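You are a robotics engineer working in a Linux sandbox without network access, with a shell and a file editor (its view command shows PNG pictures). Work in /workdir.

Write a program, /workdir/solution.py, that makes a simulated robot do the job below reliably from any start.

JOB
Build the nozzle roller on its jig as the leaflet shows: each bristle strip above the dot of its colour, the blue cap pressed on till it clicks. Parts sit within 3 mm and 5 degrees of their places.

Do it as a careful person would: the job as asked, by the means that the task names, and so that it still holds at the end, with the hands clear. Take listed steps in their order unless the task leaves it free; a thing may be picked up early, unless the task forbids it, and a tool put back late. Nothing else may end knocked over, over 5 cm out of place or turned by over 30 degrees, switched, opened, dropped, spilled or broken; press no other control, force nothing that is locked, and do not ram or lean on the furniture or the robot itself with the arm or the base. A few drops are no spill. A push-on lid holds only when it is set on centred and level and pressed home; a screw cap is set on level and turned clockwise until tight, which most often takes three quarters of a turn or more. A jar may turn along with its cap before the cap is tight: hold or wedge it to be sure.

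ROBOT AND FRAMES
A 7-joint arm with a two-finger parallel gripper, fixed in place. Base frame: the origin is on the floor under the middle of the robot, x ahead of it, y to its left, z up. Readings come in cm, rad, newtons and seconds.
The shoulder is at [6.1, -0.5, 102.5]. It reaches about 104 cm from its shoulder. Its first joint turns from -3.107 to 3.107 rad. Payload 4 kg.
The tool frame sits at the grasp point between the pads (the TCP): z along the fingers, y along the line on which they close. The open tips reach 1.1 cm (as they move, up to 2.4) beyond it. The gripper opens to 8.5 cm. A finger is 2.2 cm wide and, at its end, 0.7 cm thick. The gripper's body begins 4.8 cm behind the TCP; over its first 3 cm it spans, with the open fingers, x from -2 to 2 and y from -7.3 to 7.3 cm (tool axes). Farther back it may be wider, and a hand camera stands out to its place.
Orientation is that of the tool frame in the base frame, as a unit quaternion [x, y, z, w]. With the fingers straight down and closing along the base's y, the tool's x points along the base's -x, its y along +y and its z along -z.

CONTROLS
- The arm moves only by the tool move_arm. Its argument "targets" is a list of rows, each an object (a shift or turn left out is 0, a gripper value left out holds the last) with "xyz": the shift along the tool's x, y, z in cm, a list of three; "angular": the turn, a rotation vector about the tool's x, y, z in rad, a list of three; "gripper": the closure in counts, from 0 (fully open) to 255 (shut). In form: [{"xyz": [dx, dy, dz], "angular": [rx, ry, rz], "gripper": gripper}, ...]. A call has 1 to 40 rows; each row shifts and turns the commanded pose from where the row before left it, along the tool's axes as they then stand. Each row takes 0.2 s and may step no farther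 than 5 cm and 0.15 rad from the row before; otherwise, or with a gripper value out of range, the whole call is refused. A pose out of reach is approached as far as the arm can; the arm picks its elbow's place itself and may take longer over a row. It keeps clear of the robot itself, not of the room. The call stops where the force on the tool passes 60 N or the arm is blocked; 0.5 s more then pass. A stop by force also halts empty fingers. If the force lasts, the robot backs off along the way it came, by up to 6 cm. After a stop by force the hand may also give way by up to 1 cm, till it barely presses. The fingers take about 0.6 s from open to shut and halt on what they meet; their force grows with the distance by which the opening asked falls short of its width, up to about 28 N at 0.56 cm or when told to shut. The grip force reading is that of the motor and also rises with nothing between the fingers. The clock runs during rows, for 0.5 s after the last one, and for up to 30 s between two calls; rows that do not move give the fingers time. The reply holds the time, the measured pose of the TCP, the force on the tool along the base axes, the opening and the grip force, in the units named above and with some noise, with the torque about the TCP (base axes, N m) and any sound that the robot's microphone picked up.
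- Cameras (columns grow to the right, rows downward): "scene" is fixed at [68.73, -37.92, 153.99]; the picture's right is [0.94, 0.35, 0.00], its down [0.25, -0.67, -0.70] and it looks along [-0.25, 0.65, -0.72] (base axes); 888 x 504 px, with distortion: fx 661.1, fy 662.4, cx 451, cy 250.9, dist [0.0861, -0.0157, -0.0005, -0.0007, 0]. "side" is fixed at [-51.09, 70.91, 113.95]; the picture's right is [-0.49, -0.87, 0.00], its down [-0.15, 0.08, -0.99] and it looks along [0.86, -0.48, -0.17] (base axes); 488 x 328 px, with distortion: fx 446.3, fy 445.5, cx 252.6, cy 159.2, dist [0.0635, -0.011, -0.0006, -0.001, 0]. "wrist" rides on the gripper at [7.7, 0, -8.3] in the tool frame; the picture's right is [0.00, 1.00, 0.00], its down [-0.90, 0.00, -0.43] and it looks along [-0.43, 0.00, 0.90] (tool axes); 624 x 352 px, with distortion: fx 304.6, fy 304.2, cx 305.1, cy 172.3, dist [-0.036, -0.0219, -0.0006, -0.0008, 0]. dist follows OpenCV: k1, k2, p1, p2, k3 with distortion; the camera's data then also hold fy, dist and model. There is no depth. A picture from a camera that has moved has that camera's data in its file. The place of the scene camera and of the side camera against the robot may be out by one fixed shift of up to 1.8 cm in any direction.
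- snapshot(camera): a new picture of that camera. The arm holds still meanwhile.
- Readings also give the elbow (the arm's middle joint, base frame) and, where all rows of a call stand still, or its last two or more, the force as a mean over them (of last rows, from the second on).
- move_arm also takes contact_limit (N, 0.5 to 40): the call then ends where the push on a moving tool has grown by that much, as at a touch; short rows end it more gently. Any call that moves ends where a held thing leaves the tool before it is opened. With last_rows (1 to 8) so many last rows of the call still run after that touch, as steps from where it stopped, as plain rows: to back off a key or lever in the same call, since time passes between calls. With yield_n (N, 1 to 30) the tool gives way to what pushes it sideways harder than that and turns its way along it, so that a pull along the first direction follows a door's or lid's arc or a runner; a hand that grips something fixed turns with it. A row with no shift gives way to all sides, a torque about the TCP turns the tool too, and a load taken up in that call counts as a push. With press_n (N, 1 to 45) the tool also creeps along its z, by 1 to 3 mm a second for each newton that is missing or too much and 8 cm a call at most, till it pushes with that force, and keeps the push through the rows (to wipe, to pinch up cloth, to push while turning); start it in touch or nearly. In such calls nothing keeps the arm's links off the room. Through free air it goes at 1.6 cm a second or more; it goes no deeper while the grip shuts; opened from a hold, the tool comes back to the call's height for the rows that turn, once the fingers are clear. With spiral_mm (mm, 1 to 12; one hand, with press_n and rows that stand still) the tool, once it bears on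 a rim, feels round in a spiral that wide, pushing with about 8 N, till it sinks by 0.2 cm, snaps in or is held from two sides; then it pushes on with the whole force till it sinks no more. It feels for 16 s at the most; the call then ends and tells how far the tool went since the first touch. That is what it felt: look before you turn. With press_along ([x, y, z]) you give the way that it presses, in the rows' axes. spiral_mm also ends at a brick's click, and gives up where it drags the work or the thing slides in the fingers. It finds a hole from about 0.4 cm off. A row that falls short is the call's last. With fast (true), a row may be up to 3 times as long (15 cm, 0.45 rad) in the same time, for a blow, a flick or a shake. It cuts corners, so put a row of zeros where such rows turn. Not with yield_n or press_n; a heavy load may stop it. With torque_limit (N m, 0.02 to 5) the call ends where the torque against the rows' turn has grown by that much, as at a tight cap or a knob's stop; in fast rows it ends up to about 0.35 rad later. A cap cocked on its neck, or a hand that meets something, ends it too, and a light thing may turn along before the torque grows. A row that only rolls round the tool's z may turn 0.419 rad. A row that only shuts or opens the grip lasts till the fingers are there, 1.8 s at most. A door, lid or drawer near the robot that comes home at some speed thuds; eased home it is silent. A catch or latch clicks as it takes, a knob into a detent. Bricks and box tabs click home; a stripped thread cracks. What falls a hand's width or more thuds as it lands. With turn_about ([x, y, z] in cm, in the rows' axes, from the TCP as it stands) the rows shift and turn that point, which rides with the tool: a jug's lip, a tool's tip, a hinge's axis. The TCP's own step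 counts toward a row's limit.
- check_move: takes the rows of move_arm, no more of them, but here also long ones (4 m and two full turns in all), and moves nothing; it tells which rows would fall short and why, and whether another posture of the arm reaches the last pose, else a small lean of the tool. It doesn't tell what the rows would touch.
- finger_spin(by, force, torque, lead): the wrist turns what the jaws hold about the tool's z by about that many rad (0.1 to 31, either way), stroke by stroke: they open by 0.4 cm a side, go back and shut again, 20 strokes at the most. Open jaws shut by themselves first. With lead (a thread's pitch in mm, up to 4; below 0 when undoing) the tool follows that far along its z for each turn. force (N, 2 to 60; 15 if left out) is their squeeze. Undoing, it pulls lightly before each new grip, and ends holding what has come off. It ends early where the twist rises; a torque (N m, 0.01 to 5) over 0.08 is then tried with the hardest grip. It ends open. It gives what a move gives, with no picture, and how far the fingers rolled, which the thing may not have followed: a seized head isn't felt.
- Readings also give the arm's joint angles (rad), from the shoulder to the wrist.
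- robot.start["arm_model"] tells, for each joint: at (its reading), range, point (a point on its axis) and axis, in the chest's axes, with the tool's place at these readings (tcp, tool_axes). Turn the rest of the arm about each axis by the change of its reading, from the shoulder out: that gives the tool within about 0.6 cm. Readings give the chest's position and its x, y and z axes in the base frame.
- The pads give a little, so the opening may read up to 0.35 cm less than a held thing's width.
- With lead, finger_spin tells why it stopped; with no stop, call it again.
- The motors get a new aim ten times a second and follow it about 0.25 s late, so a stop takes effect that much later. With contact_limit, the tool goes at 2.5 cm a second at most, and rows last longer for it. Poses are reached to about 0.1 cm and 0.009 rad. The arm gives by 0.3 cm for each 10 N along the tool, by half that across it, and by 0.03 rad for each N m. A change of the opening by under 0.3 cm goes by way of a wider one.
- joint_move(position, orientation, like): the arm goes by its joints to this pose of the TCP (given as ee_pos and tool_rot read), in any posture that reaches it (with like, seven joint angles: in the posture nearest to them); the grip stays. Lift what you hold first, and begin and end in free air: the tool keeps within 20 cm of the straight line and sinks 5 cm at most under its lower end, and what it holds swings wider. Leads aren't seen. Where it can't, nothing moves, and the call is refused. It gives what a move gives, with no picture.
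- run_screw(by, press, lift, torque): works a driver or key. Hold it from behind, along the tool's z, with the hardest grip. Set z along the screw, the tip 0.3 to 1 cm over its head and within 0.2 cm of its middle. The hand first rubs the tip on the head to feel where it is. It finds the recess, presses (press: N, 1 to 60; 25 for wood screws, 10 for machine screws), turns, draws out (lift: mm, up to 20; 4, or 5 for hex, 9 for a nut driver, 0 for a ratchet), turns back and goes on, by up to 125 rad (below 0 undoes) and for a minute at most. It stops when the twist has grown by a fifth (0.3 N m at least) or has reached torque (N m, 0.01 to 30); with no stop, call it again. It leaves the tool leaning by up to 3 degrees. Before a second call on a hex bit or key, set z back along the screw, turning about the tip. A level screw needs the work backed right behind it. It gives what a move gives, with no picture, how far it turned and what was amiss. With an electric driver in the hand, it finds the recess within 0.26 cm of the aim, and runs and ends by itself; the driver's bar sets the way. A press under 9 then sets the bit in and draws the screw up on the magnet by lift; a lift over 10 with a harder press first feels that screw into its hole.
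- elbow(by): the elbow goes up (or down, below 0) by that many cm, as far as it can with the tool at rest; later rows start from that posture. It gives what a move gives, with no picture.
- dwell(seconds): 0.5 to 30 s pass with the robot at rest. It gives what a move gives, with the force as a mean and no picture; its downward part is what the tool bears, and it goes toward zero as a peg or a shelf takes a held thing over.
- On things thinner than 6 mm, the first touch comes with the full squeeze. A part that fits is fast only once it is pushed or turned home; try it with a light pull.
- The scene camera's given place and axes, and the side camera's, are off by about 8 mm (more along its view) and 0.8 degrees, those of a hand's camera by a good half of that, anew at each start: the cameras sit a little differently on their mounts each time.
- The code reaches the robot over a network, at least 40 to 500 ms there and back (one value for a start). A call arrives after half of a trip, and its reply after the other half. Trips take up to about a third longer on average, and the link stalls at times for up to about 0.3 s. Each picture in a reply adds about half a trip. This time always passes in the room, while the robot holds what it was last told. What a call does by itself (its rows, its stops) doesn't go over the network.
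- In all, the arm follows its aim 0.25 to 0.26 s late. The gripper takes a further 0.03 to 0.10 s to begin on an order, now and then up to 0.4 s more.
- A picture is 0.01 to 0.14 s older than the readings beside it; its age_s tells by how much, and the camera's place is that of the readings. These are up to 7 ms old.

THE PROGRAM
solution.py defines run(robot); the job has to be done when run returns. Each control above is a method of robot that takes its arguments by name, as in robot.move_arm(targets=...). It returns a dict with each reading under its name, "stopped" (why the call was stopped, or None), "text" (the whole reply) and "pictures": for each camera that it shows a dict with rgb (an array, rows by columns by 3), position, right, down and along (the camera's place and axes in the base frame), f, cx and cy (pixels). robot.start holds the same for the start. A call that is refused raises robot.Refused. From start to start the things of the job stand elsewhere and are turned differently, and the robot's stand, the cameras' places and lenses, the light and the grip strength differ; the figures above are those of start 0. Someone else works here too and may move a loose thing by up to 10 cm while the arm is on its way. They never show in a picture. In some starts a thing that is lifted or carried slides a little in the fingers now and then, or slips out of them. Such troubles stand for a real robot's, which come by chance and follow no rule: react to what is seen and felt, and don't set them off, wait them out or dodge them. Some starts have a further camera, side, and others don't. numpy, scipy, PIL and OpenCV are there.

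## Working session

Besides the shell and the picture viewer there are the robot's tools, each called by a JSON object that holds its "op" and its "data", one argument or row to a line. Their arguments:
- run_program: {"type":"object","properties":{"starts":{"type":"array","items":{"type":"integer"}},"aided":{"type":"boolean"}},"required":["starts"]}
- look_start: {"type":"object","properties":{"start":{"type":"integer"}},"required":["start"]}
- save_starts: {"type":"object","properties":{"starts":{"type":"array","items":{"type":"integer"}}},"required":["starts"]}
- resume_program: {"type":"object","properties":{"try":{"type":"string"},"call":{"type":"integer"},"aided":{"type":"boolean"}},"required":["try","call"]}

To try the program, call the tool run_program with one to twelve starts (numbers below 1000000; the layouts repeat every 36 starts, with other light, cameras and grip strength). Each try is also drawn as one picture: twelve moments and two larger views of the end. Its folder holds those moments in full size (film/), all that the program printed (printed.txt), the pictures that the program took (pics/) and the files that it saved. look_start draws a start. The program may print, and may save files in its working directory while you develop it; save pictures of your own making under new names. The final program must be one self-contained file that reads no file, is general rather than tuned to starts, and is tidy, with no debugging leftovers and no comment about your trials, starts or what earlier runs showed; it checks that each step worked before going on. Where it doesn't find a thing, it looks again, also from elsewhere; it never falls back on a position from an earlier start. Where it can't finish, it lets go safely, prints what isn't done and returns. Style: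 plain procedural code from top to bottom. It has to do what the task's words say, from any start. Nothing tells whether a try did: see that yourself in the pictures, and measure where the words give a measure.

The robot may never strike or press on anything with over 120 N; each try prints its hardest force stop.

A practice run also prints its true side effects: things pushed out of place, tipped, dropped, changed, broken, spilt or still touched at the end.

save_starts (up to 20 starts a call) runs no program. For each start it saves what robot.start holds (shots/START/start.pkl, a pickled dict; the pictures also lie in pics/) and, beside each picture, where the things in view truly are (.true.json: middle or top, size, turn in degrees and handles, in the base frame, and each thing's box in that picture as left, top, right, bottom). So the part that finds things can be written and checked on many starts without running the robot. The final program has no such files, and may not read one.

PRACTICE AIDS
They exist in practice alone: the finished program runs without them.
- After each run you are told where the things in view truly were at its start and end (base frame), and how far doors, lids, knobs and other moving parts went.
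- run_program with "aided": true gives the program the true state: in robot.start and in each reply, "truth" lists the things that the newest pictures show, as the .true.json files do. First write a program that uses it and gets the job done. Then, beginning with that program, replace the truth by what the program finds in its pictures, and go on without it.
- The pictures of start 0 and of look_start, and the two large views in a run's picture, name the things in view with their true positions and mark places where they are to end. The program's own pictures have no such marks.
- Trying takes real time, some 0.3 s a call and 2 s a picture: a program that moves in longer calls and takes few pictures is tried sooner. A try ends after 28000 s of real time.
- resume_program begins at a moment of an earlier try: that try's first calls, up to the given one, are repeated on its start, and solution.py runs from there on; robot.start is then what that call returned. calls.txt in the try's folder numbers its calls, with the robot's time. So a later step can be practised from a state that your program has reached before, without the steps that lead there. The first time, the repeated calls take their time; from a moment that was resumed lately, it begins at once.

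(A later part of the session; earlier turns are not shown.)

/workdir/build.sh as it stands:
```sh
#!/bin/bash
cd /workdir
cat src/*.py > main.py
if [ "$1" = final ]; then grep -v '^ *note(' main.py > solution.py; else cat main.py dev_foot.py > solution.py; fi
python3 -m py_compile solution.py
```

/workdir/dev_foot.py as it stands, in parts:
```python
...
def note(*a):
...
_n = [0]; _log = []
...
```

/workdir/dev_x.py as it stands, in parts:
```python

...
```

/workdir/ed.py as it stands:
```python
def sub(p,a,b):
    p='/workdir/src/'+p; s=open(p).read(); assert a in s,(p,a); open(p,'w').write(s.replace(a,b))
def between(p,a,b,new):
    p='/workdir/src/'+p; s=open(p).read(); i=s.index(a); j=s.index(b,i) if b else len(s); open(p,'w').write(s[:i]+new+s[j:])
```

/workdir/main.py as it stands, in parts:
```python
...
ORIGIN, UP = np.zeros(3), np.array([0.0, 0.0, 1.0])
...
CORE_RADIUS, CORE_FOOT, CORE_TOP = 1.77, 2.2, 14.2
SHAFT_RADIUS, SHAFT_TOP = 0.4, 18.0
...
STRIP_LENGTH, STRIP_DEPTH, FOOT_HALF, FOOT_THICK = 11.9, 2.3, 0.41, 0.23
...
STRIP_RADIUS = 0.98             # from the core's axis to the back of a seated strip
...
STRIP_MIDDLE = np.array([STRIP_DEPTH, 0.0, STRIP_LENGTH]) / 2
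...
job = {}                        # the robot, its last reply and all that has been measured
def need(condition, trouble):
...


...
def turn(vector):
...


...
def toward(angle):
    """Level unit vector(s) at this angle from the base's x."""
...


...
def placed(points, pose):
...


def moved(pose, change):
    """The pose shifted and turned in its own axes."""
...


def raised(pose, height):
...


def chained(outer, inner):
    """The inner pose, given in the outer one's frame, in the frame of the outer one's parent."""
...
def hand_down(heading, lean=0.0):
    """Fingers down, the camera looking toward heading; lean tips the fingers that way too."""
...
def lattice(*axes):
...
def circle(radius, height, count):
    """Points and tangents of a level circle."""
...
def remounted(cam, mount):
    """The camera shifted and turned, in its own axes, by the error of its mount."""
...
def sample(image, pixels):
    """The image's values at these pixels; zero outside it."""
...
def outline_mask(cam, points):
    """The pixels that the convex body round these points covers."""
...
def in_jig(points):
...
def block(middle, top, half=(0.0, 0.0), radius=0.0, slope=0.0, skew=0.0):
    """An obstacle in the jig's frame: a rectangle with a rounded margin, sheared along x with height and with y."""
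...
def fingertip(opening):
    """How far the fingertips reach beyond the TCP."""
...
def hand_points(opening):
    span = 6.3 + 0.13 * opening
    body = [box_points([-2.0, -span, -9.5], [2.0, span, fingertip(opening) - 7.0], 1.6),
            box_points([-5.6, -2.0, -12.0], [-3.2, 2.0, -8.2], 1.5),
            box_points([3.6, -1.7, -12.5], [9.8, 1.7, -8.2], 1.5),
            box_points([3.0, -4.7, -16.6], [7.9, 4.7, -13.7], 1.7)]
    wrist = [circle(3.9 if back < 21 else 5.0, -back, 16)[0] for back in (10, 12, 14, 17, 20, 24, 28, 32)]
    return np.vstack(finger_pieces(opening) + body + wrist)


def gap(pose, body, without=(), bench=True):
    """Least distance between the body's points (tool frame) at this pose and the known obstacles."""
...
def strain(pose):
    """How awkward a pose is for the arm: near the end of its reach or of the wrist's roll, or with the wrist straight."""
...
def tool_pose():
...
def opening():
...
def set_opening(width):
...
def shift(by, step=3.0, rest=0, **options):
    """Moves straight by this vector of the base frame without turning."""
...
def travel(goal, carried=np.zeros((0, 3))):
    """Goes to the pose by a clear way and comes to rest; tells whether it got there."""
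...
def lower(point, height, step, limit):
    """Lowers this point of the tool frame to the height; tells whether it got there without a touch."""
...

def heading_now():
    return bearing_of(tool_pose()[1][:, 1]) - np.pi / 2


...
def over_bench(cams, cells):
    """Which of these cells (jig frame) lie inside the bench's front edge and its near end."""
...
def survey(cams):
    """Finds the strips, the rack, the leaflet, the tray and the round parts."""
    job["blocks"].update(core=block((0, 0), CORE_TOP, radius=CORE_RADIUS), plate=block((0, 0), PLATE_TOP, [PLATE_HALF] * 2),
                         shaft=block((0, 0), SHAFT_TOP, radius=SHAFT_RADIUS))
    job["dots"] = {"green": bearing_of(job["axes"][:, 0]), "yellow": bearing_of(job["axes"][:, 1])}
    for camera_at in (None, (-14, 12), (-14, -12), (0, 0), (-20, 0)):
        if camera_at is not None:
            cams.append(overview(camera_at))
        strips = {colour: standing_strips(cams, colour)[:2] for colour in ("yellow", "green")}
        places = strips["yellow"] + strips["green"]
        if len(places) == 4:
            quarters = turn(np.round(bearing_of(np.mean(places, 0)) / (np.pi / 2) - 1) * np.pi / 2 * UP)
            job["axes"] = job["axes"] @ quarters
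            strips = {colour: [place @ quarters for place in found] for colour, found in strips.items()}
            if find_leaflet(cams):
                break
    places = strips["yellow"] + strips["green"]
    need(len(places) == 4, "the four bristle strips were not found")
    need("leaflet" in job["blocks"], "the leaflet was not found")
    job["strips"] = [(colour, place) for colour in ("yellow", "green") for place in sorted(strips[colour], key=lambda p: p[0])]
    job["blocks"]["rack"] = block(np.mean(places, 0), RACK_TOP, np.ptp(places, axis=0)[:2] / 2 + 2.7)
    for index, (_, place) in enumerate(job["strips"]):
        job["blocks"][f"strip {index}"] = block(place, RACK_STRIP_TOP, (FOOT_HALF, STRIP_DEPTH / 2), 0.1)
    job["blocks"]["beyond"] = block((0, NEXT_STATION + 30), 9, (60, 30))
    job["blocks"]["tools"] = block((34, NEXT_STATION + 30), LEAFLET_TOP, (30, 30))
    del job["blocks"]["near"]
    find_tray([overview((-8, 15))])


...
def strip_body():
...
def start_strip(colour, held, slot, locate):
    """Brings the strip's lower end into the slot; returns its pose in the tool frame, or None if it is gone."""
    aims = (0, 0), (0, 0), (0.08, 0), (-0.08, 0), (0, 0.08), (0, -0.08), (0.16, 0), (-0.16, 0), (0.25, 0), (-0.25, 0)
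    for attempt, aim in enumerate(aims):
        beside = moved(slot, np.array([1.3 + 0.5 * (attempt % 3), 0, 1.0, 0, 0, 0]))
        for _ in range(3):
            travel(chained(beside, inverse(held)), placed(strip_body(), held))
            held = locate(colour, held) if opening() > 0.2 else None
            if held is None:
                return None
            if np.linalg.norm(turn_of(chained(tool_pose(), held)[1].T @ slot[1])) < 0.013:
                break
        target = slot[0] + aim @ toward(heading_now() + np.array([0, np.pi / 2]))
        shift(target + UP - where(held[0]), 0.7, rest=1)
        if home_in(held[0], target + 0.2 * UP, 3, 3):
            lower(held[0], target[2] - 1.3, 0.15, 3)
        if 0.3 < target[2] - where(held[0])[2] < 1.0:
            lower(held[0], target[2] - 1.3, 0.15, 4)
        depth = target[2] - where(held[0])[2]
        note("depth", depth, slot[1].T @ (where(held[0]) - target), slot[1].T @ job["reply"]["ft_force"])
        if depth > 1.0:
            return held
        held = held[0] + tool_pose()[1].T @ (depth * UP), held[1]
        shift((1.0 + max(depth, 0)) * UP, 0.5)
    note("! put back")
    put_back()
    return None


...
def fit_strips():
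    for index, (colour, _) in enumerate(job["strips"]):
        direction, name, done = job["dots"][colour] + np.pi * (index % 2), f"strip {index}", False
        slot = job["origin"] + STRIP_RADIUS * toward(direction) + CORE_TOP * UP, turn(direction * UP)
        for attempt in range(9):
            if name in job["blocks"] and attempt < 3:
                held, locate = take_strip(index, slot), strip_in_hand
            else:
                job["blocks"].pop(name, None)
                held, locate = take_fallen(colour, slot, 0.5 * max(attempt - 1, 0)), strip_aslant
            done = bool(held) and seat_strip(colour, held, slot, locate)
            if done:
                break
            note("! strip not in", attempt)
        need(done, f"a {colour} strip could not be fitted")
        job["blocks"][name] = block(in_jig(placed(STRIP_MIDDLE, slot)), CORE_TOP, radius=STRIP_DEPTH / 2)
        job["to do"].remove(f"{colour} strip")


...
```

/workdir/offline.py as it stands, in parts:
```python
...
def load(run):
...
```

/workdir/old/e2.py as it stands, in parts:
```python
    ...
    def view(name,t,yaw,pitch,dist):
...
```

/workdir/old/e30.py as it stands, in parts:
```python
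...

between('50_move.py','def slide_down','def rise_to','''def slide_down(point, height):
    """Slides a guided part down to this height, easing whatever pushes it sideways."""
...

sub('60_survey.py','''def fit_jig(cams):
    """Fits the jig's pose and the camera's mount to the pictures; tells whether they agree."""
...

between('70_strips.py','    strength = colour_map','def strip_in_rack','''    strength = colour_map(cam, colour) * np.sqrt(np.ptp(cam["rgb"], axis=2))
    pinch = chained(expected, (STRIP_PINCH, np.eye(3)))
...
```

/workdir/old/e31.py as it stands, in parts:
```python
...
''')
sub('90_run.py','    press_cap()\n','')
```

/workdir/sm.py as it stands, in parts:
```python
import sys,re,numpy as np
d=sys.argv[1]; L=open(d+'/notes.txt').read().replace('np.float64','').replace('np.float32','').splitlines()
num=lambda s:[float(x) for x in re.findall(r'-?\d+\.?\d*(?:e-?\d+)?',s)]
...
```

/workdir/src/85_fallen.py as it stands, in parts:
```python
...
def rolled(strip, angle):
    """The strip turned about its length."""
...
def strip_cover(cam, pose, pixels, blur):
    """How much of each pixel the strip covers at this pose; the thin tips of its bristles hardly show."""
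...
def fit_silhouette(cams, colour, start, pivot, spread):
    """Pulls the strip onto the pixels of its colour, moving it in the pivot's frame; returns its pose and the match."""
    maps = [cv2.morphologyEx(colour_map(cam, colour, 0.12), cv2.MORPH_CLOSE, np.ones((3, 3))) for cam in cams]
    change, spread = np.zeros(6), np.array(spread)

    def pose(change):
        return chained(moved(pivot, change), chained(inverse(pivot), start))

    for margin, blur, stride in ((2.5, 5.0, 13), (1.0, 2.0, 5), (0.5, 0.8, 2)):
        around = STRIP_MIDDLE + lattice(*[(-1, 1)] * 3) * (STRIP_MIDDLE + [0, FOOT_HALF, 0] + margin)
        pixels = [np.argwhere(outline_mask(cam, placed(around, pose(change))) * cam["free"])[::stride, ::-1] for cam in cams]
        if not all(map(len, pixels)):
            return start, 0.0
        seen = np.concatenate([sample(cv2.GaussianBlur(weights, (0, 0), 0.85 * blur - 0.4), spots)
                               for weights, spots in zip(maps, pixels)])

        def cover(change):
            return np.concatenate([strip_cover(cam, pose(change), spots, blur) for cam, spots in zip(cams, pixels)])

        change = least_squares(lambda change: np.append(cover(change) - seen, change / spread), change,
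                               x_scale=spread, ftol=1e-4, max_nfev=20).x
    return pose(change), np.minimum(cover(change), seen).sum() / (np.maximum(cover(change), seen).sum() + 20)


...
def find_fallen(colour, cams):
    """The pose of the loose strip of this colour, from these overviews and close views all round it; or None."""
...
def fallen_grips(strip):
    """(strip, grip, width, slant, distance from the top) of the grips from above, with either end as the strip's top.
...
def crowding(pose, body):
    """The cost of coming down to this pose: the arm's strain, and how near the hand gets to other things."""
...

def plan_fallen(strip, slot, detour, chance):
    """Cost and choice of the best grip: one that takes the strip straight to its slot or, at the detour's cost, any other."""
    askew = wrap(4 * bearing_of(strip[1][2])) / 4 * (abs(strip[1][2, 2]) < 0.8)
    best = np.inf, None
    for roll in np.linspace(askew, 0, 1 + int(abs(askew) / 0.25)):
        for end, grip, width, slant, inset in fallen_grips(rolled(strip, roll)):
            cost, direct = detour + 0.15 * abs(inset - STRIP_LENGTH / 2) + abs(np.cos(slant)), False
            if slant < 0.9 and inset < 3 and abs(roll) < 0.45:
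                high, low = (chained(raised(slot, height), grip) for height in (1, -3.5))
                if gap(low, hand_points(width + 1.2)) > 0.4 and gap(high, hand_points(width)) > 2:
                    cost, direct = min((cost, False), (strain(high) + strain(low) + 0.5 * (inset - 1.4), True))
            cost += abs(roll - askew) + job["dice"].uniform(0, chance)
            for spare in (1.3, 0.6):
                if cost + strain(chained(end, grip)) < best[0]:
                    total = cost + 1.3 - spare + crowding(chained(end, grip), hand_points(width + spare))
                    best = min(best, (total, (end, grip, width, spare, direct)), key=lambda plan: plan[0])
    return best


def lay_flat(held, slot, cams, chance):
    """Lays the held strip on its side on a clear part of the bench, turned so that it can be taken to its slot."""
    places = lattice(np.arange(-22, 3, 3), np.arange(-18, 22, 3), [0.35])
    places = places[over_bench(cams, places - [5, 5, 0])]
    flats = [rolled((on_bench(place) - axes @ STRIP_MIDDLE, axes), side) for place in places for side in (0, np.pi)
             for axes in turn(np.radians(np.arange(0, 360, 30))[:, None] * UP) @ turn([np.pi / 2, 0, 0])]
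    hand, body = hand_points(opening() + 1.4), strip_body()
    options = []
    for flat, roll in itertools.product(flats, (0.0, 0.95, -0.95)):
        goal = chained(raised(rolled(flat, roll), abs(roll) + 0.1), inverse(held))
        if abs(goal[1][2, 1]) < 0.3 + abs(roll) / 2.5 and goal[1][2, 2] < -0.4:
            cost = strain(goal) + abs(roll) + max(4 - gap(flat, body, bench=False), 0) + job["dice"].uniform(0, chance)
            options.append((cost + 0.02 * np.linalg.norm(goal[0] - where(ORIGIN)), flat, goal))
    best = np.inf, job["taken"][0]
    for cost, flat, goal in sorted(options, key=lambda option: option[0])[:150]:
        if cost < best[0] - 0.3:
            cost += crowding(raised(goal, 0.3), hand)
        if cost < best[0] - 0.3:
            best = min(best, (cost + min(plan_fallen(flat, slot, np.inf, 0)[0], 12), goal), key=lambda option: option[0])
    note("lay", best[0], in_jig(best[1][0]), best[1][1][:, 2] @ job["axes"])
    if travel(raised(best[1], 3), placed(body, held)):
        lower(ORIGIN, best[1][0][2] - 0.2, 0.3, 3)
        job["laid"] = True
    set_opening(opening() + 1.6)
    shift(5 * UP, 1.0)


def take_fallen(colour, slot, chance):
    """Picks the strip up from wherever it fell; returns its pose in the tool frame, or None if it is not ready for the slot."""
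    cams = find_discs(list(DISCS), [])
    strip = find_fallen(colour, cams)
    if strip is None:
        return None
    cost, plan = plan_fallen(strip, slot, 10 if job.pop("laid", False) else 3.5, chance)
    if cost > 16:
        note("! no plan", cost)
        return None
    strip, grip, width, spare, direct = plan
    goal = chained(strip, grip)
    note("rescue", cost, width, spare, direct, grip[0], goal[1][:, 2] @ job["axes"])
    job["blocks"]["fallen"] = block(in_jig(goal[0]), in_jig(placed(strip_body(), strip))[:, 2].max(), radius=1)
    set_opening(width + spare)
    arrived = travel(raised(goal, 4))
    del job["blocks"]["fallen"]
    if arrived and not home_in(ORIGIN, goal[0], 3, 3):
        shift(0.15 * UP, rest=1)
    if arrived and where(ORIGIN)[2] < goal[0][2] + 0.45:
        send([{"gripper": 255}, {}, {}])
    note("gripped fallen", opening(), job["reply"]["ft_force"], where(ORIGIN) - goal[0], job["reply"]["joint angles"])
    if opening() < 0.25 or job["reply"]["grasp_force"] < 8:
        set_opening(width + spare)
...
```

```bash
cd /workdir && grep -n 'bench\|lay\|discs' runs/023_start17/notes.txt | sed -n '1,14p' | cut -c1-100; cat > p.py <<'EOF'
from ed import *
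f='85_fallen.py'
sub(f,'lattice(np.arange(-22, 3, 3), np.arange(-18, 22, 3), [0.35])','lattice(np.arange(-17, 5, 2), np.arange(-15, 22, 3), [0.35])')
sub(f,'''    set_opening(opening() + 1.6)
    shift(5 * UP, 1.0)
''','''    withdraw(opening() + 1.6)
''')
sub(f,'''        set_opening(width + spare)
        shift(5 * UP, 1.0)
''','''        withdraw(width + spare)
''')
sub('50_move.py','def heading_now():','''def withdraw(width):
    """Opens the fingers and draws them back along their length."""
    set_opening(width)
    shift(3 * (UP - tool_pose()[1][:, 2]), 1.0)


def heading_now():''')
between(f,'        pixels = [np.argwhere(outline_mask','        change = least_squares','''        views = []
        for cam, weights in zip(cams, maps):
            pixels = np.argwhere(outline_mask(cam, placed(around, pose(change))) * cam["free"])[::stride, ::-1]
            if len(pixels):
                views.append((cam, pixels, sample(cv2.GaussianBlur(weights, (0, 0), 0.85 * blur - 0.4), pixels)))
        if not views:
            return start, 0.0
        seen = np.concatenate([view[2] for view in views])

        def cover(change):
            return np.concatenate([strip_cover(cam, pose(change), pixels, blur) for cam, pixels, _ in views])

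''')
sub(f,'''        note("! no plan", cost)
        return None
''','''        note("! no plan", cost)
        drag_clear(strip, slot, cams, chance)
        return None
''')
sub(f,'def take_fallen(','''def drag_clear(strip, slot, cams, chance):
    """Presses the shut fingertips on a strip that leaves them no room to grip, and drags it to where there is more."""
    body, hand, tip = strip_body(), hand_points(0), fingertip(0) * UP
    presses = [(placed(STRIP_MIDDLE + along * UP, strip) - axes @ tip, axes) for along in (0, -2, 2, -4, 4)
               for axes in [hand_down(heading, lean) for heading, lean in lattice(np.radians(np.arange(0, 360, 30)), (0, 0.3, -0.3))]]
    presses = [(crowding(pose, hand) + 1 + pose[1][2, 2] + 0.01 * index / 4, pose) for index, pose in enumerate(presses)]
    room = min(gap(raised(strip, 0.3), body, bench=False), 0.2) - 0.25
    best = np.inf, None, None
    for length, heading in lattice((1.2, 2.5, 5, 9), np.radians(np.arange(0, 360, 45))):
        way = np.linspace(ORIGIN, length * toward(heading) @ job["axes"].T, 6)[1:]
        cost = 0.3 * length + job["dice"].uniform(0, chance)
        if (cost + 5 < best[0] and min(gap((strip[0] + step + 0.3 * UP, strip[1]), body, bench=False) for step in way) > room
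                and over_bench(cams, in_jig(placed(STRIP_MIDDLE, strip) + way[-1]) - [3, 3, 0])):
            cost += min(plan_fallen((strip[0] + way[-1], strip[1]), slot, 3.5, 0)[0], 20)
            for effort, press in sorted(presses, key=lambda option: option[0]):
                if cost + effort < best[0] and all(crowding((press[0] + step, press[1]), hand) < 4 for step in way):
                    best = cost + effort, press, way[-1]
    _, press, way = best
    need(press, "a dropped strip lies out of the fingers' reach")
    note("! drag", best[0], in_jig(press[0]), way @ job["axes"], press[1][:, 2] @ job["axes"])
    set_opening(0)
    if travel(raised(press, 4)) and not lower(ORIGIN, press[0][2] - 0.2, 0.2, 3):
        shift(way, 0.3, press_n=4, press_along=(press[1].T @ -UP).tolist())
    withdraw(0)


def take_fallen(''')
sub('40_room.py','''[circle(3.9 if back < 21 else 5.0, -back, 16)[0] for back in (10, 12, 14, 17, 20, 24, 28, 32)]''',
 '''[circle(3.9 if back < 21 else 5.0, -back, 20)[0] for back in np.arange(10, 35, 1.5)]''')
sub('60_survey.py','shaft=block((0, 0), SHAFT_TOP, radius=SHAFT_RADIUS))','shaft=block((0, 0), SHAFT_TOP, radius=SHAFT_RADIUS + 0.6))')
sub('60_survey.py','(FOOT_HALF, STRIP_DEPTH / 2), 0.1)','(FOOT_HALF, STRIP_DEPTH / 2 - 0.2), 0.3)')
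sub('70_strips.py','''        beside = moved(slot, np.array([1.3 + 0.5 * (attempt % 3), 0, 1.0, 0, 0, 0]))''',
'''        aside = 0 if locate is strip_in_hand else 1.3 * (-1) ** attempt
        beside = moved(slot, np.array([1.3 + 0.5 * (attempt % 3), aside, 1.0, 0, 0, 0]))''')
sub('90_run.py','for attempt in range(9):','for attempt in range(12):')
EOF
python3 p.py; ./build.sh; cat > u44.py <<'EOF'
from offline import *
from main import *
import sys,time
run,colour,index=sys.argv[1],sys.argv[2],int(sys.argv[3])
log,jb,cams=load(run); ns=sorted(cams); C=[remounted(cams[n],jb['mount']) for n in ns]
close=C[-5:]; job['reply']=log[-1][3]
it=iter(close); M.go_look=lambda *a: None; M.picture=lambda: next(it); _n=M.note; M.note=lambda *a: a[0]!='bench' and _n(*a)
over=C[-9:-5]
strip=find_fallen(colour,over)
dr=jb['dots'][colour]+np.pi*(index%2); slot=jb["origin"] + STRIP_RADIUS * toward(dr) + CORE_TOP * UP, turn(dr * UP)
t=time.time(); print(plan_fallen(strip,slot,3.5,0)[0],time.time()-t)
M.set_opening=M.withdraw=lambda w: None; M.travel=lambda p: False
t=time.time(); drag_clear(strip,slot,over,0); print(time.time()-t)
EOF
python3 u44.py 023_start2 yellow 1; python3 u44.py 023_start31 green 3;  python3 u44.py 023_start12 yellow 1 2>&1 | tail -5
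```

```text
16:[49 98s] bench [-23.5 -38.5]
17:[49 98s] bench [-23.5 -38.5]
18:[49 98s] bench [-23.5 -38.5]
19:[49 98s] bench [-23.5 -38.5]
20:[52 105s] bench [-24. -40.]
21:[52 105s] bench [-24. -40.]
22:[52 105s] bench [-24. -40.]
23:[52 105s] bench [-24. -40.]
24:[55 112s] bench [-23.5 -40. ]
25:[55 112s] bench [-23.5 -40. ]
26:[55 112s] bench [-23.5 -40. ]
27:[55 112s] bench [-23.5 -40. ]
28:[58 122s] bench [-30.5 -40. ]
29:[58 122s] bench [-30.5 -40. ]
mass 175 [7.259 8.283 2.411] [-0.036  0.963 -0.267] [ 1.154  7.663 10.43 ]
mass 126 [7.298 9.403 1.273] [-0.072  0.996  0.052] [ 0.855  2.786 10.388]
fallen 0.864 0.005 [7.564 8.417 1.069] [-0.088  0.995  0.038] 0.999
inf 1.8292515277862549
mass 2019 [5.13  5.416 4.871] [-0.447  0.36  -0.819] [ 9.129 10.264 16.584]
mass 1229 [4.966 6.031 3.867] [ 0.501 -0.336  0.798] [ 8.102  9.667 16.664]
fallen 0.909 0.028 [3.765 7.054 0.465] [ 1.    -0.009  0.002] -0.063
inf 1.4858148097991943
! drag 7.182 [3.948 7.738 2.654] [-0.   1.2  0. ] [-0.076 -0.285 -0.955]
12.934708833694458
mass 297 [-18.839  -8.708   0.871] [0.405 0.914 0.008] [ 1.998  2.062 11.333]
fallen 0.899 0.023 [-19.42   -8.764   0.383] [0.402 0.915 0.011] -0.318
2.663460539216417 0.47763586044311523
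! drag 3.013 [-19.42   -8.764   2.679] [ 1.2 -0.   0. ] [ 0.  0. -1.]
1.992422103881836Traceback (most recent call last):
  File "/workdir/u44.py", line 13, in <module>
    t=time.time(); drag_clear(strip,slot,over,0); print(time.time()-t)
                   ~~~~~~~~~~^^^^^^^^^^^^^^^^^^^
  File "/workdir/main.py", line 1509, in drag_clear
    need(press, "a dropped strip lies out of the fingers' reach")
    ~~~~^^^^^^^^^^^^^^^^^^^^^^^^^^^^^^^^^^^^^^^^^^^^^^^^^^^^^^^^^
  File "/workdir/main.py", line 54, in need
    raise RuntimeError(trouble)
RuntimeError: a dropped strip lies out of the fingers' reach
```

```bash
cd /workdir && cat > p.py <<'EOF'
from ed import *
f='85_fallen.py'
sub(f,'''    for roll in np.linspace(askew, 0, 1 + int(abs(askew) / 0.25)):
''','''    for roll in askew + np.array([0, 0.3, -0.3, 0.6, -0.6]):
''')
sub(f,'''(end, grip, width, spare, direct)), key=lambda plan: plan[0])
''','''(end, grip, width, spare, direct)), key=lambda plan: plan[0])
        if best[0] < 6 or detour == np.inf:
            break
''')
sub(f,'''slot, 3.5, 0)[0], 20)''','''slot, 3.5, 0, [0])[0], 20)''')
sub(f,'''slot, np.inf, 0)[0], 12)''','''slot, np.inf, 0, [0])[0], 12)''')
sub(f,' or detour == np.inf:',':')
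sub(f,'askew + np.array([0, 0.3, -0.3, 0.6, -0.6]):','askew + np.array(rolls):')
sub(f,'def plan_fallen(strip, slot, detour, chance):','def plan_fallen(strip, slot, detour, chance, rolls=(0, 0.3, -0.3, 0.6, -0.6)):')
EOF
python3 p.py; ./build.sh; sed -i 's/print(plan_fallen(strip,slot,3.5,0)\[0\],time.time()-t)/c,p=plan_fallen(strip,slot,3.5,0); print(c,time.time()-t, p and (p[2:],in_jig(chained(p[0],p[1])[0]),chained(p[0],p[1])[1].T@jb["axes"]))/' u44.py; python3 u44.py 023_start2 yellow 1 2>&1 | head -8; cat dev_x.py >> solution.py
```

```text
mass 175 [7.259 8.283 2.411] [-0.036  0.963 -0.267] [ 1.154  7.663 10.43 ]
mass 126 [7.298 9.403 1.273] [-0.072  0.996  0.052] [ 0.855  2.786 10.388]
fallen 0.864 0.005 [7.564 8.417 1.069] [-0.088  0.995  0.038] 0.999
inf 10.115191221237183 None
Traceback (most recent call last):
  File "/workdir/u44.py", line 13, in <module>
    t=time.time(); drag_clear(strip,slot,over,0); print(time.time()-t)
                   ~~~~~~~~~~^^^^^^^^^^^^^^^^^^^
```

```bash
cd /workdir && cat > u45.py <<'EOF'
exec(open('u44.py').read().split('t=time.time()')[0])
blocks=job['blocks']; print({k:(v['middle'][:2].round(1),v['half'].round(1)) for k,v in blocks.items() if 'tray' not in k})
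for a in (0,0.3,-0.3,0.6,-0.6,0.8,-0.8):
          res=[]
          for end, grip, width, slant, inset in fallen_grips(rolled(strip,a)):
            pose=chained(end,grip); body=hand_points(width+1.3)
            if (pose[1][:,2]@job['axes'])[0]<0.1: continue
            g={nm:min(gap(raised(pose,h),body,set(blocks)-{nm},bench=False) for h in (0.3,2,5)) for nm in blocks if not nm.startswith(('tray','bey','tool'))}
            g['bench']=in_jig(placed(body, pose))[:, 2].min()+0.4
            w=min(g,key=g.get); res.append((round(g[w],2),w,width,np.degrees(slant).round(),round(inset,1),round(strain(pose),1),in_jig(pose[0]).round(1),(pose[1][:,2]@M.job['axes']).round(1),(pose[1][:,0]@M.job['axes']).round(1)))
          print(a)
          for r in sorted(res,key=lambda r:-r[0])[:3]: print('  ',r)
EOF
python3 u45.py 023_start2 yellow 1 | sed 's/np.float64//g; s/array//g'
```

```text
mass 175 [7.259 8.283 2.411] [-0.036  0.963 -0.267] [ 1.154  7.663 10.43 ]
mass 126 [7.298 9.403 1.273] [-0.072  0.996  0.052] [ 0.855  2.786 10.388]
fallen 0.864 0.005 [7.564 8.417 1.069] [-0.088  0.995  0.038] 0.999
{'core': (([0., 0.]), ([0., 0.])), 'plate': (([0., 0.]), ([5.5, 5.5])), 'shaft': (([0., 0.]), ([0., 0.])), 'leaflet': (([14.2, 10.9]), ([ 6. , 21.2])), 'wall': (([51.2, 10.9]), ([ 30., 100.])), 'rack': (([-4.5, 13.7]), ([10.2,  2.7])), 'strip 2': (([-7. , 13.7]), ([0.4, 1.2])), 'strip 3': (([-2. , 13.6]), ([0.4, 1.2])), 'beyond': (([ 0., 66.]), ([60., 30.])), 'strip 0': (([-0. ,  2.1]), ([0., 0.])), 'guard': (([-11.3, -15. ]), ([0., 0.])), 'pulley': (([-10.7,   0.9]), ([0., 0.])), 'bearing': (([-3.3, 19.1]), ([0., 0.])), 'cap': (([-16.4,  -1.4]), ([0., 0.]))}
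0
0.3
-0.3
   ((-0.61), 'leaflet', 0.42, (75.0), (4.4), (1.0), ([6.8, 9.4, 3. ]), ([ 0.3, -0.2, -0.9]), ([ 0. , -1. ,  0.2]))
   ((-0.62), 'leaflet', 0.42, (105.0), (7.4), (1.0), ([6.8, 9.3, 3. ]), ([ 0.3, -0.2, -0.9]), ([-0. ,  1. , -0.2]))
   ((-0.67), 'leaflet', 0.42, (89.0), (2.9), (0.3), ([ 6.8, 10.3,  2.8]), ([ 0.3,  0. , -0.9]), ([ 0.1, -1. , -0. ]))
0.6
-0.6
   ((-0.49), 'strip 3', 0.42, (105.0), (5.9), (13.9), ([6.4, 7.8, 2.6]), ([ 0.6, -0.2, -0.8]), ([ 0.1,  1. , -0.2]))
   ((-0.61), 'strip 0', 0.42, (60.0), (7.4), (8.2), ([6.5, 7.1, 2.6]), ([ 0.5, -0.4, -0.7]), ([-0.2, -0.9,  0.4]))
   ((-0.65), 'strip 0', 0.42, (89.0), (5.9), (7.6), ([6.4, 9.3, 2.5]), ([ 0.6,  0.1, -0.8]), ([-0.1,  1. ,  0.1]))
0.8
   ((-0.53), 'bench', 2.3, (105.0), (5.9), (12.7), ([5.9, 7.7, 2.6]), ([ 0.7, -0.2, -0.7]), ([ 0.1,  1. , -0.1]))
   ((-0.61), 'strip 0', 2.3, (89.0), (5.9), (9.9), ([5.9, 9.2, 2.5]), ([ 0.7,  0.1, -0.7]), ([-0.1,  1. ,  0.1]))
   ((-0.8), 'strip 0', 2.3, (89.0), (4.4), (9.6), ([6.1, 7.7, 2.5]), ([ 0.7,  0.1, -0.7]), ([-0.1,  1. ,  0.1]))
-0.8
   ((-0.44), 'strip 2', 0.42, (105.0), (5.9), (12.6), ([6.1, 7.7, 2.4]), ([ 0.7, -0.2, -0.7]), ([ 0.1,  1. , -0.1]))
   ((-0.64), 'strip 0', 0.42, (89.0), (5.9), (10.1), ([6.1, 9.2, 2.3]), ([ 0.7,  0.1, -0.7]), ([-0.1,  1. ,  0.1]))
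   ((-0.87), 'strip 0', 0.42, (89.0), (4.4), (9.9), ([6.2, 7.8, 2.2]), ([ 0.7,  0.1, -0.7]), ([-0.1,  1. ,  0.1]))
```

View /workdir/runs/023_start2/film.png

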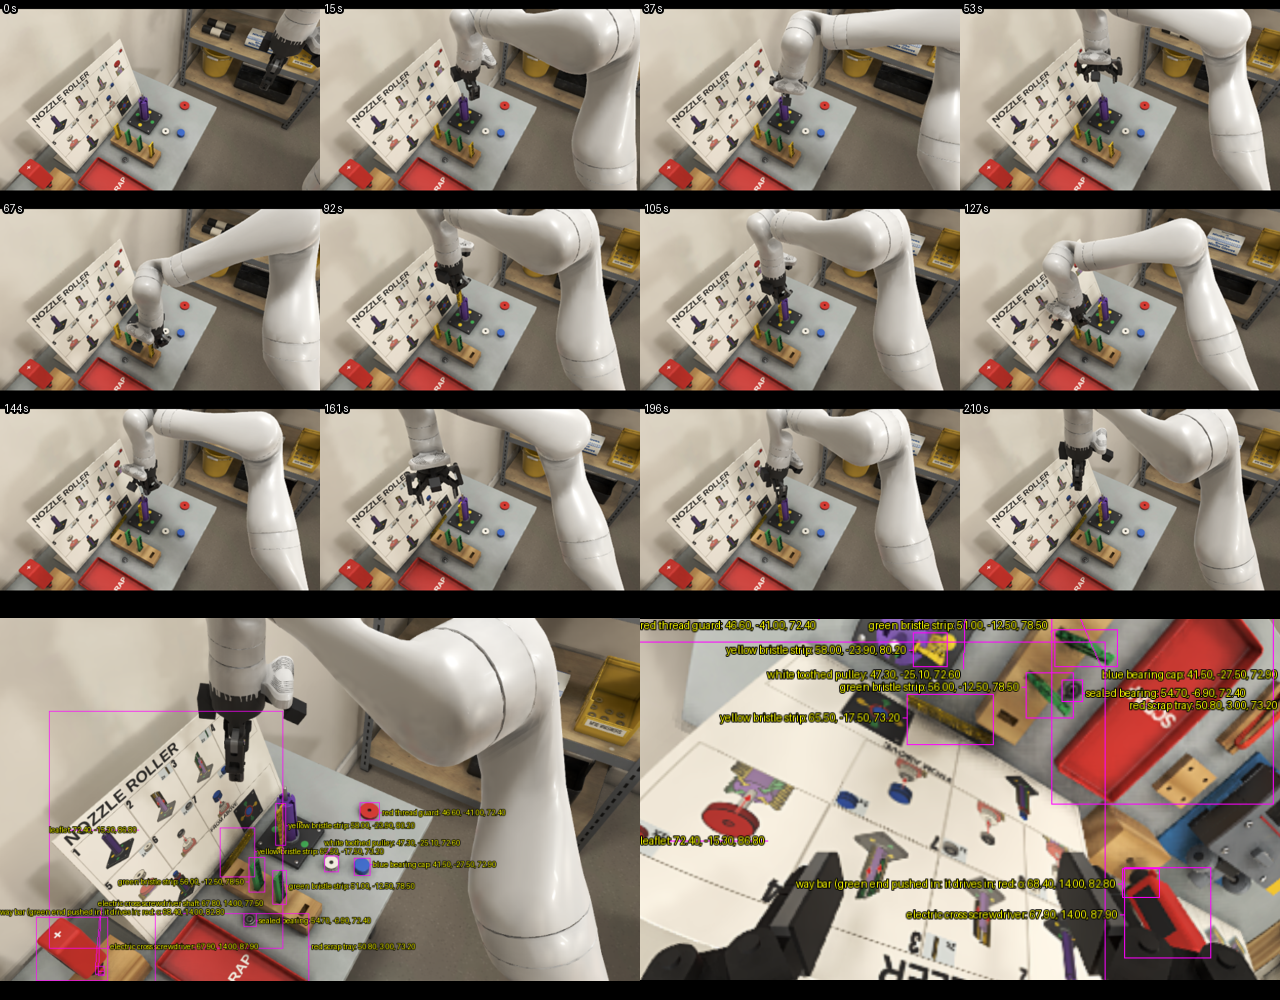

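{"op": "run_program", "data": {
  "starts": [12,2,31,24,23,25]
}}

```text
start 12: the program ran to its end; ended at 636 s after 296 calls; force stops 0; side effects: none; picture: runs/024_start12/film.png
truly, at the start (base frame, cm): yellow bristle strip middle [41.4, 30.8, 78.5], turned -45.0 degrees; green bristle strip middle [48.4, 37.8, 78.5], turned -45.0 degrees; yellow bristle strip middle [52.0, 41.4, 78.5], turned -45.0 degrees; green bristle strip middle [44.9, 34.3, 78.5], turned -45.0 degrees; red thread guard middle [58.7, 13.6, 72.4], turned 161.0 degrees; white toothed pulley middle [51.4, 20.1, 72.6], turned -95.0 degrees; sealed bearing middle [65.5, 17.8, 72.4], turned 86.0 degrees; blue bearing cap middle [47.4, 26.8, 72.9], turned 138.0 degrees
truly, at the end (base frame, cm): yellow bristle strip middle [57.9, 31.1, 80.2], turned 135.0 degrees; green bristle strip middle [57.8, 28.2, 80.1], turned -135.0 degrees; yellow bristle strip middle [60.9, 28.2, 80.1], turned -42.0 degrees; green bristle strip middle [60.9, 31.1, 80.2], turned 45.0 degrees; red thread guard middle [58.7, 13.6, 72.4], turned 161.0 degrees; white toothed pulley middle [51.3, 19.9, 72.6], turned -97.0 degrees; sealed bearing middle [65.5, 17.8, 72.4], turned 86.0 degrees; blue bearing cap middle [47.4, 26.8, 72.9], turned 138.0 degrees; leaflet middle [71.8, 42.8, 86.8], turned -43.0 degrees; red scrap tray middle [33.8, 45.1, 73.2], turned -45.0 degrees; electric cross screwdriver middle [38.1, 65.0, 87.9], turned -45.0 degrees
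truly, parts that move: way bar (green end pushed in: it drives in; red: o slides from -5 (shut) to 5 (open) mm: -5 at the start, -5 to -5 on the way, -5 at the end; electric cross screwdriver shaft turns from 0 (shut) to 360 (open) degrees: 0 at the start, 0 to 0 on the way, 0 at the end
Not done: guard, pulley, bearing, cap

start 2: the program ran to its end; ended at 600 s after 246 calls; force stops 0; side effects: none; picture: runs/024_start2/film.png
truly, at the start (base frame, cm): yellow bristle strip middle [46.0, -12.5, 78.5], turned -90.0 degrees; green bristle strip middle [56.0, -12.5, 78.5], turned -90.0 degrees; yellow bristle strip middle [61.0, -12.5, 78.5], turned -90.0 degrees; green bristle strip middle [51.0, -12.5, 78.5], turned -90.0 degrees; red thread guard middle [46.6, -41.0, 72.4], turned 92.0 degrees; white toothed pulley middle [47.3, -25.1, 72.6], turned 67.0 degrees; sealed bearing middle [54.7, -6.9, 72.4], turned -153.0 degrees; blue bearing cap middle [41.5, -27.5, 72.9], turned -40.0 degrees
truly, at the end (base frame, cm): yellow bristle strip middle [58.0, -23.9, 80.2], turned 90.0 degrees; green bristle strip middle [55.9, -26.0, 80.2], turned -180.0 degrees; yellow bristle strip middle [58.0, -28.1, 80.2], turned -90.0 degrees; green bristle strip middle [60.1, -26.0, 80.2], turned 1.0 degrees; red thread guard middle [46.6, -41.0, 72.4], turned 92.0 degrees; white toothed pulley middle [47.2, -25.0, 72.6], turned 66.0 degrees; sealed bearing middle [54.7, -6.9, 72.4], turned -153.0 degrees; blue bearing cap middle [41.1, -27.9, 72.9], turned -41.0 degrees; leaflet middle [72.4, -15.3, 86.8], turned -91.0 degrees; red scrap tray middle [50.8, 3.0, 73.2], turned -90.0 degrees; electric cross screwdriver middle [67.9, 14.0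, 87.9], turned -90.0 degrees
truly, parts that move: way bar (green end pushed in: it drives in; red: o slides from -5 (shut) to 5 (open) mm: -5 at the start, -5 to -5 on the way, -5 at the end; electric cross screwdriver shaft turns from 0 (shut) to 360 (open) degrees: 0 at the start, 0 to 0 on the way, 0 at the end
Not done: guard, pulley, bearing, cap

start 31: the program ran to its end; ended at 1595 s after 529 calls; force stops 0; side effects: none; picture: runs/024_start31/film.png
truly, at the start (base frame, cm): yellow bristle strip middle [48.4, 47.0, 78.5], turned -135.0 degrees; green bristle strip middle [55.5, 39.9, 78.5], turned -135.0 degrees; yellow bristle strip middle [59.0, 36.4, 78.5], turned -135.0 degrees; green bristle strip middle [52.0, 43.5, 78.5], turned -135.0 degrees; red thread guard middle [31.2, 32.6, 72.4], turned 90.0 degrees; white toothed pulley middle [38.4, 24.3, 72.6], turned 95.0 degrees; sealed bearing middle [45.5, 3.8, 72.4], turned -108.0 degrees; blue bearing cap middle [23.0, 31.8, 72.9], turned -24.0 degrees
truly, at the end (base frame, cm): yellow bristle strip middle [48.8, 30.5, 80.1], turned 50.0 degrees; green bristle strip middle [55.5, 39.9, 78.5], turned -135.0 degrees; yellow bristle strip middle [45.9, 27.5, 80.2], turned -133.0 degrees; green bristle strip middle [54.6, 25.9, 72.3], turned -42.0 degrees; red thread guard middle [31.2, 32.6, 72.4], turned 90.0 degrees; white toothed pulley middle [38.4, 24.3, 72.6], turned 95.0 degrees; sealed bearing middle [45.5, 3.8, 72.4], turned -108.0 degrees; blue bearing cap middle [23.0, 31.8, 72.9], turned -24.0 degrees; leaflet middle [63.5, 22.7, 86.8], turned -141.0 degrees; electric cross screwdriver middle [82.7, 50.3, 87.9], turned -135.0 degrees; way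 bar (green end pushed in: it drives in; red: o middle [83.0, 49.9, 82.8], slid to -0.5 (shut -0.5, open 0.5); red scrap tray middle [62.8, 54.6, 73.2], turned -135.0 degrees; electric cross screwdriver shaft middle [82.6, 50.3, 77.5], turned to 0.0 degrees (shut 0.0, open 360.0)
truly, parts that move: way bar (green end pushed in: it drives in; red: o slides from -5 (shut) to 5 (open) mm: -5 at the start, -5 to -5 on the way, -5 at the end; electric cross screwdriver shaft turns from 0 (shut) to 360 (open) degrees: 0 at the start, 0 to 0 on the way, 0 at the end
Stopped: a green strip could not be fitted.
Not done: green strip, green strip, guard, pulley, bearing, cap

start 24: the program ran to its end; ended at 767 s after 318 calls; force stops 0; side effects: none; picture: runs/024_start24/film.png
truly, at the start (base frame, cm): yellow bristle strip middle [52.0, 20.1, 78.5], turned -45.0 degrees; green bristle strip middle [59.1, 27.2, 78.5], turned -45.0 degrees; yellow bristle strip middle [62.6, 30.8, 78.5], turned -45.0 degrees; green bristle strip middle [55.5, 23.7, 78.5], turned -45.0 degrees; red thread guard middle [60.6, 10.2, 72.4], turned 30.0 degrees; white toothed pulley middle [64.4, 23.7, 72.6], turned -153.0 degrees; sealed bearing middle [68.6, 31.9, 72.4], turned -2.0 degrees; blue bearing cap middle [73.7, 9.3, 72.9], turned -43.0 degrees; electric cross screwdriver middle [48.7, 54.4, 87.9], turned -45.0 degrees; red belt middle [29.6, 38.8, 74.1], turned -45.0 degrees; cross head screw middle [31.6, 52.3, 78.1], turned -45.0 degrees; way bar (green end pushed in: it drives in; red: o middle [49.1, 54.7, 82.8], slid to -0.5 (shut -0.5, open 0.5); cross head screw middle [34.0, 56.6, 78.1], turned -45.0 degrees; red scrap tray middle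 [44.4, 34.5, 73.2], turned -45.0 degrees; grey sole plate middle [24.6, 58.1, 78.6], turned -45.0 degrees; purple roller middle [14.1, 49.8, 74.3], turned -45.0 degrees
truly, at the end (base frame, cm): yellow bristle strip middle [68.5, 20.6, 80.2], turned 135.0 degrees; green bristle strip middle [68.5, 17.6, 80.2], turned -135.0 degrees; yellow bristle strip middle [71.5, 17.6, 80.2], turned -45.0 degrees; green bristle strip middle [71.6, 20.6, 80.1], turned 44.0 degrees; red thread guard middle [60.6, 10.2, 72.4], turned 30.0 degrees; white toothed pulley middle [64.4, 23.7, 72.6], turned -153.0 degrees; sealed bearing middle [68.6, 31.9, 72.4], turned -2.0 degrees; blue bearing cap middle [73.9, 9.4, 72.9], turned -42.0 degrees; leaflet middle [82.0, 34.9, 86.8], turned -45.0 degrees; red scrap tray middle [44.4, 34.5, 73.2], turned -45.0 degrees; electric cross screwdriver middle [48.7, 54.4, 87.9], turned -45.0 degrees
truly, parts that move: way bar (green end pushed in: it drives in; red: o slides from -5 (shut) to 5 (open) mm: -5 at the start, -5 to -5 on the way, -5 at the end; electric cross screwdriver shaft turns from 0 (shut) to 360 (open) degrees: 0 at the start, 0 to 0 on the way, 0 at the end
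Not done: guard, pulley, bearing, cap

start 23: the program ran to its end; ended at 819 s after 288 calls; force stops 0; side effects: none; picture: runs/024_start23/film.png
truly, at the start (base frame, cm): yellow bristle strip middle [34.3, 23.7, 78.5], turned -45.0 degrees; green bristle strip middle [41.4, 30.8, 78.5], turned -45.0 degrees; yellow bristle strip middle [44.9, 34.3, 78.5], turned -45.0 degrees; green bristle strip middle [37.8, 27.2, 78.5], turned -45.0 degrees; red thread guard middle [35.5, 33.0, 72.4], turned 142.0 degrees; white toothed pulley middle [57.2, 9.5, 72.6], turned -51.0 degrees; sealed bearing middle [41.7, 19.6, 72.4], turned -130.0 degrees; blue bearing cap middle [52.9, 1.4, 72.9], turned 15.0 degrees
truly, at the end (base frame, cm): yellow bristle strip middle [50.8, 24.1, 80.2], turned 135.0 degrees; green bristle strip middle [50.8, 21.1, 80.2], turned -135.0 degrees; yellow bristle strip middle [53.8, 21.1, 80.2], turned -45.0 degrees; green bristle strip middle [53.8, 24.2, 80.2], turned 45.0 degrees; red thread guard middle [35.5, 33.0, 72.4], turned 142.0 degrees; white toothed pulley middle [57.2, 9.5, 72.6], turned -51.0 degrees; sealed bearing middle [41.7, 19.6, 72.4], turned -130.0 degrees; blue bearing cap middle [52.9, 1.4, 72.9], turned 15.0 degrees; leaflet middle [65.7, 36.0, 86.8], turned -47.0 degrees; red scrap tray middle [26.7, 38.0, 73.2], turned -45.0 degrees; electric cross screwdriver middle [31.0, 57.9, 87.9], turned -45.0 degrees
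truly, parts that move: way bar (green end pushed in: it drives in; red: o slides from -5 (shut) to 5 (open) mm: -5 at the start, -5 to -5 on the way, -5 at the end; electric cross screwdriver shaft turns from 0 (shut) to 360 (open) degrees: 0 at the start, 0 to 0 on the way, 0 at the end
Not done: guard, pulley, bearing, cap

start 25: the program ran to its end; ended at 837 s after 321 calls; force stops 0; side effects: none; picture: runs/024_start25/film.png
truly, at the start (base frame, cm): yellow bristle strip middle [48.4, 23.7, 78.5], turned -45.0 degrees; green bristle strip middle [55.5, 30.8, 78.5], turned -45.0 degrees; yellow bristle strip middle [59.0, 34.3, 78.5], turned -45.0 degrees; green bristle strip middle [52.0, 27.2, 78.5], turned -45.0 degrees; red thread guard middle [59.7, 4.7, 72.4], turned 139.0 degrees; white toothed pulley middle [61.0, 13.3, 72.6], turned -103.0 degrees; sealed bearing middle [55.5, 15.3, 72.4], turned -27.0 degrees; blue bearing cap middle [67.7, 11.2, 72.9], turned 99.0 degrees; red belt middle [26.1, 42.4, 74.1], turned -45.0 degrees
truly, at the end (base frame, cm): yellow bristle strip middle [65.0, 24.2, 80.2], turned 135.0 degrees; green bristle strip middle [65.0, 21.1, 80.2], turned -135.0 degrees; yellow bristle strip middle [68.0, 21.2, 80.2], turned -45.0 degrees; green bristle strip middle [68.0, 24.1, 80.2], turned 45.0 degrees; red thread guard middle [59.7, 4.7, 72.4], turned 139.0 degrees; white toothed pulley middle [61.1, 13.2, 72.6], turned -102.0 degrees; sealed bearing middle [55.5, 15.3, 72.4], turned -27.0 degrees; blue bearing cap middle [67.7, 11.2, 72.9], turned 99.0 degrees; leaflet middle [71.7, 36.1, 86.8], turned -45.0 degrees; red scrap tray middle [40.9, 38.1, 73.2], turned -45.0 degrees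; electric cross screwdriver middle [45.2, 57.9, 87.9], turned -45.0 degrees
truly, parts that move: way bar (green end pushed in: it drives in; red: o slides from -5 (shut) to 5 (open) mm: -5 at the start, -5 to -5 on the way, -5 at the end; electric cross screwdriver shaft turns from 0 (shut) to 360 (open) degrees: 0 at the start, 0 to 0 on the way, 0 at the end
Not done: guard, pulley, bearing, cap
```

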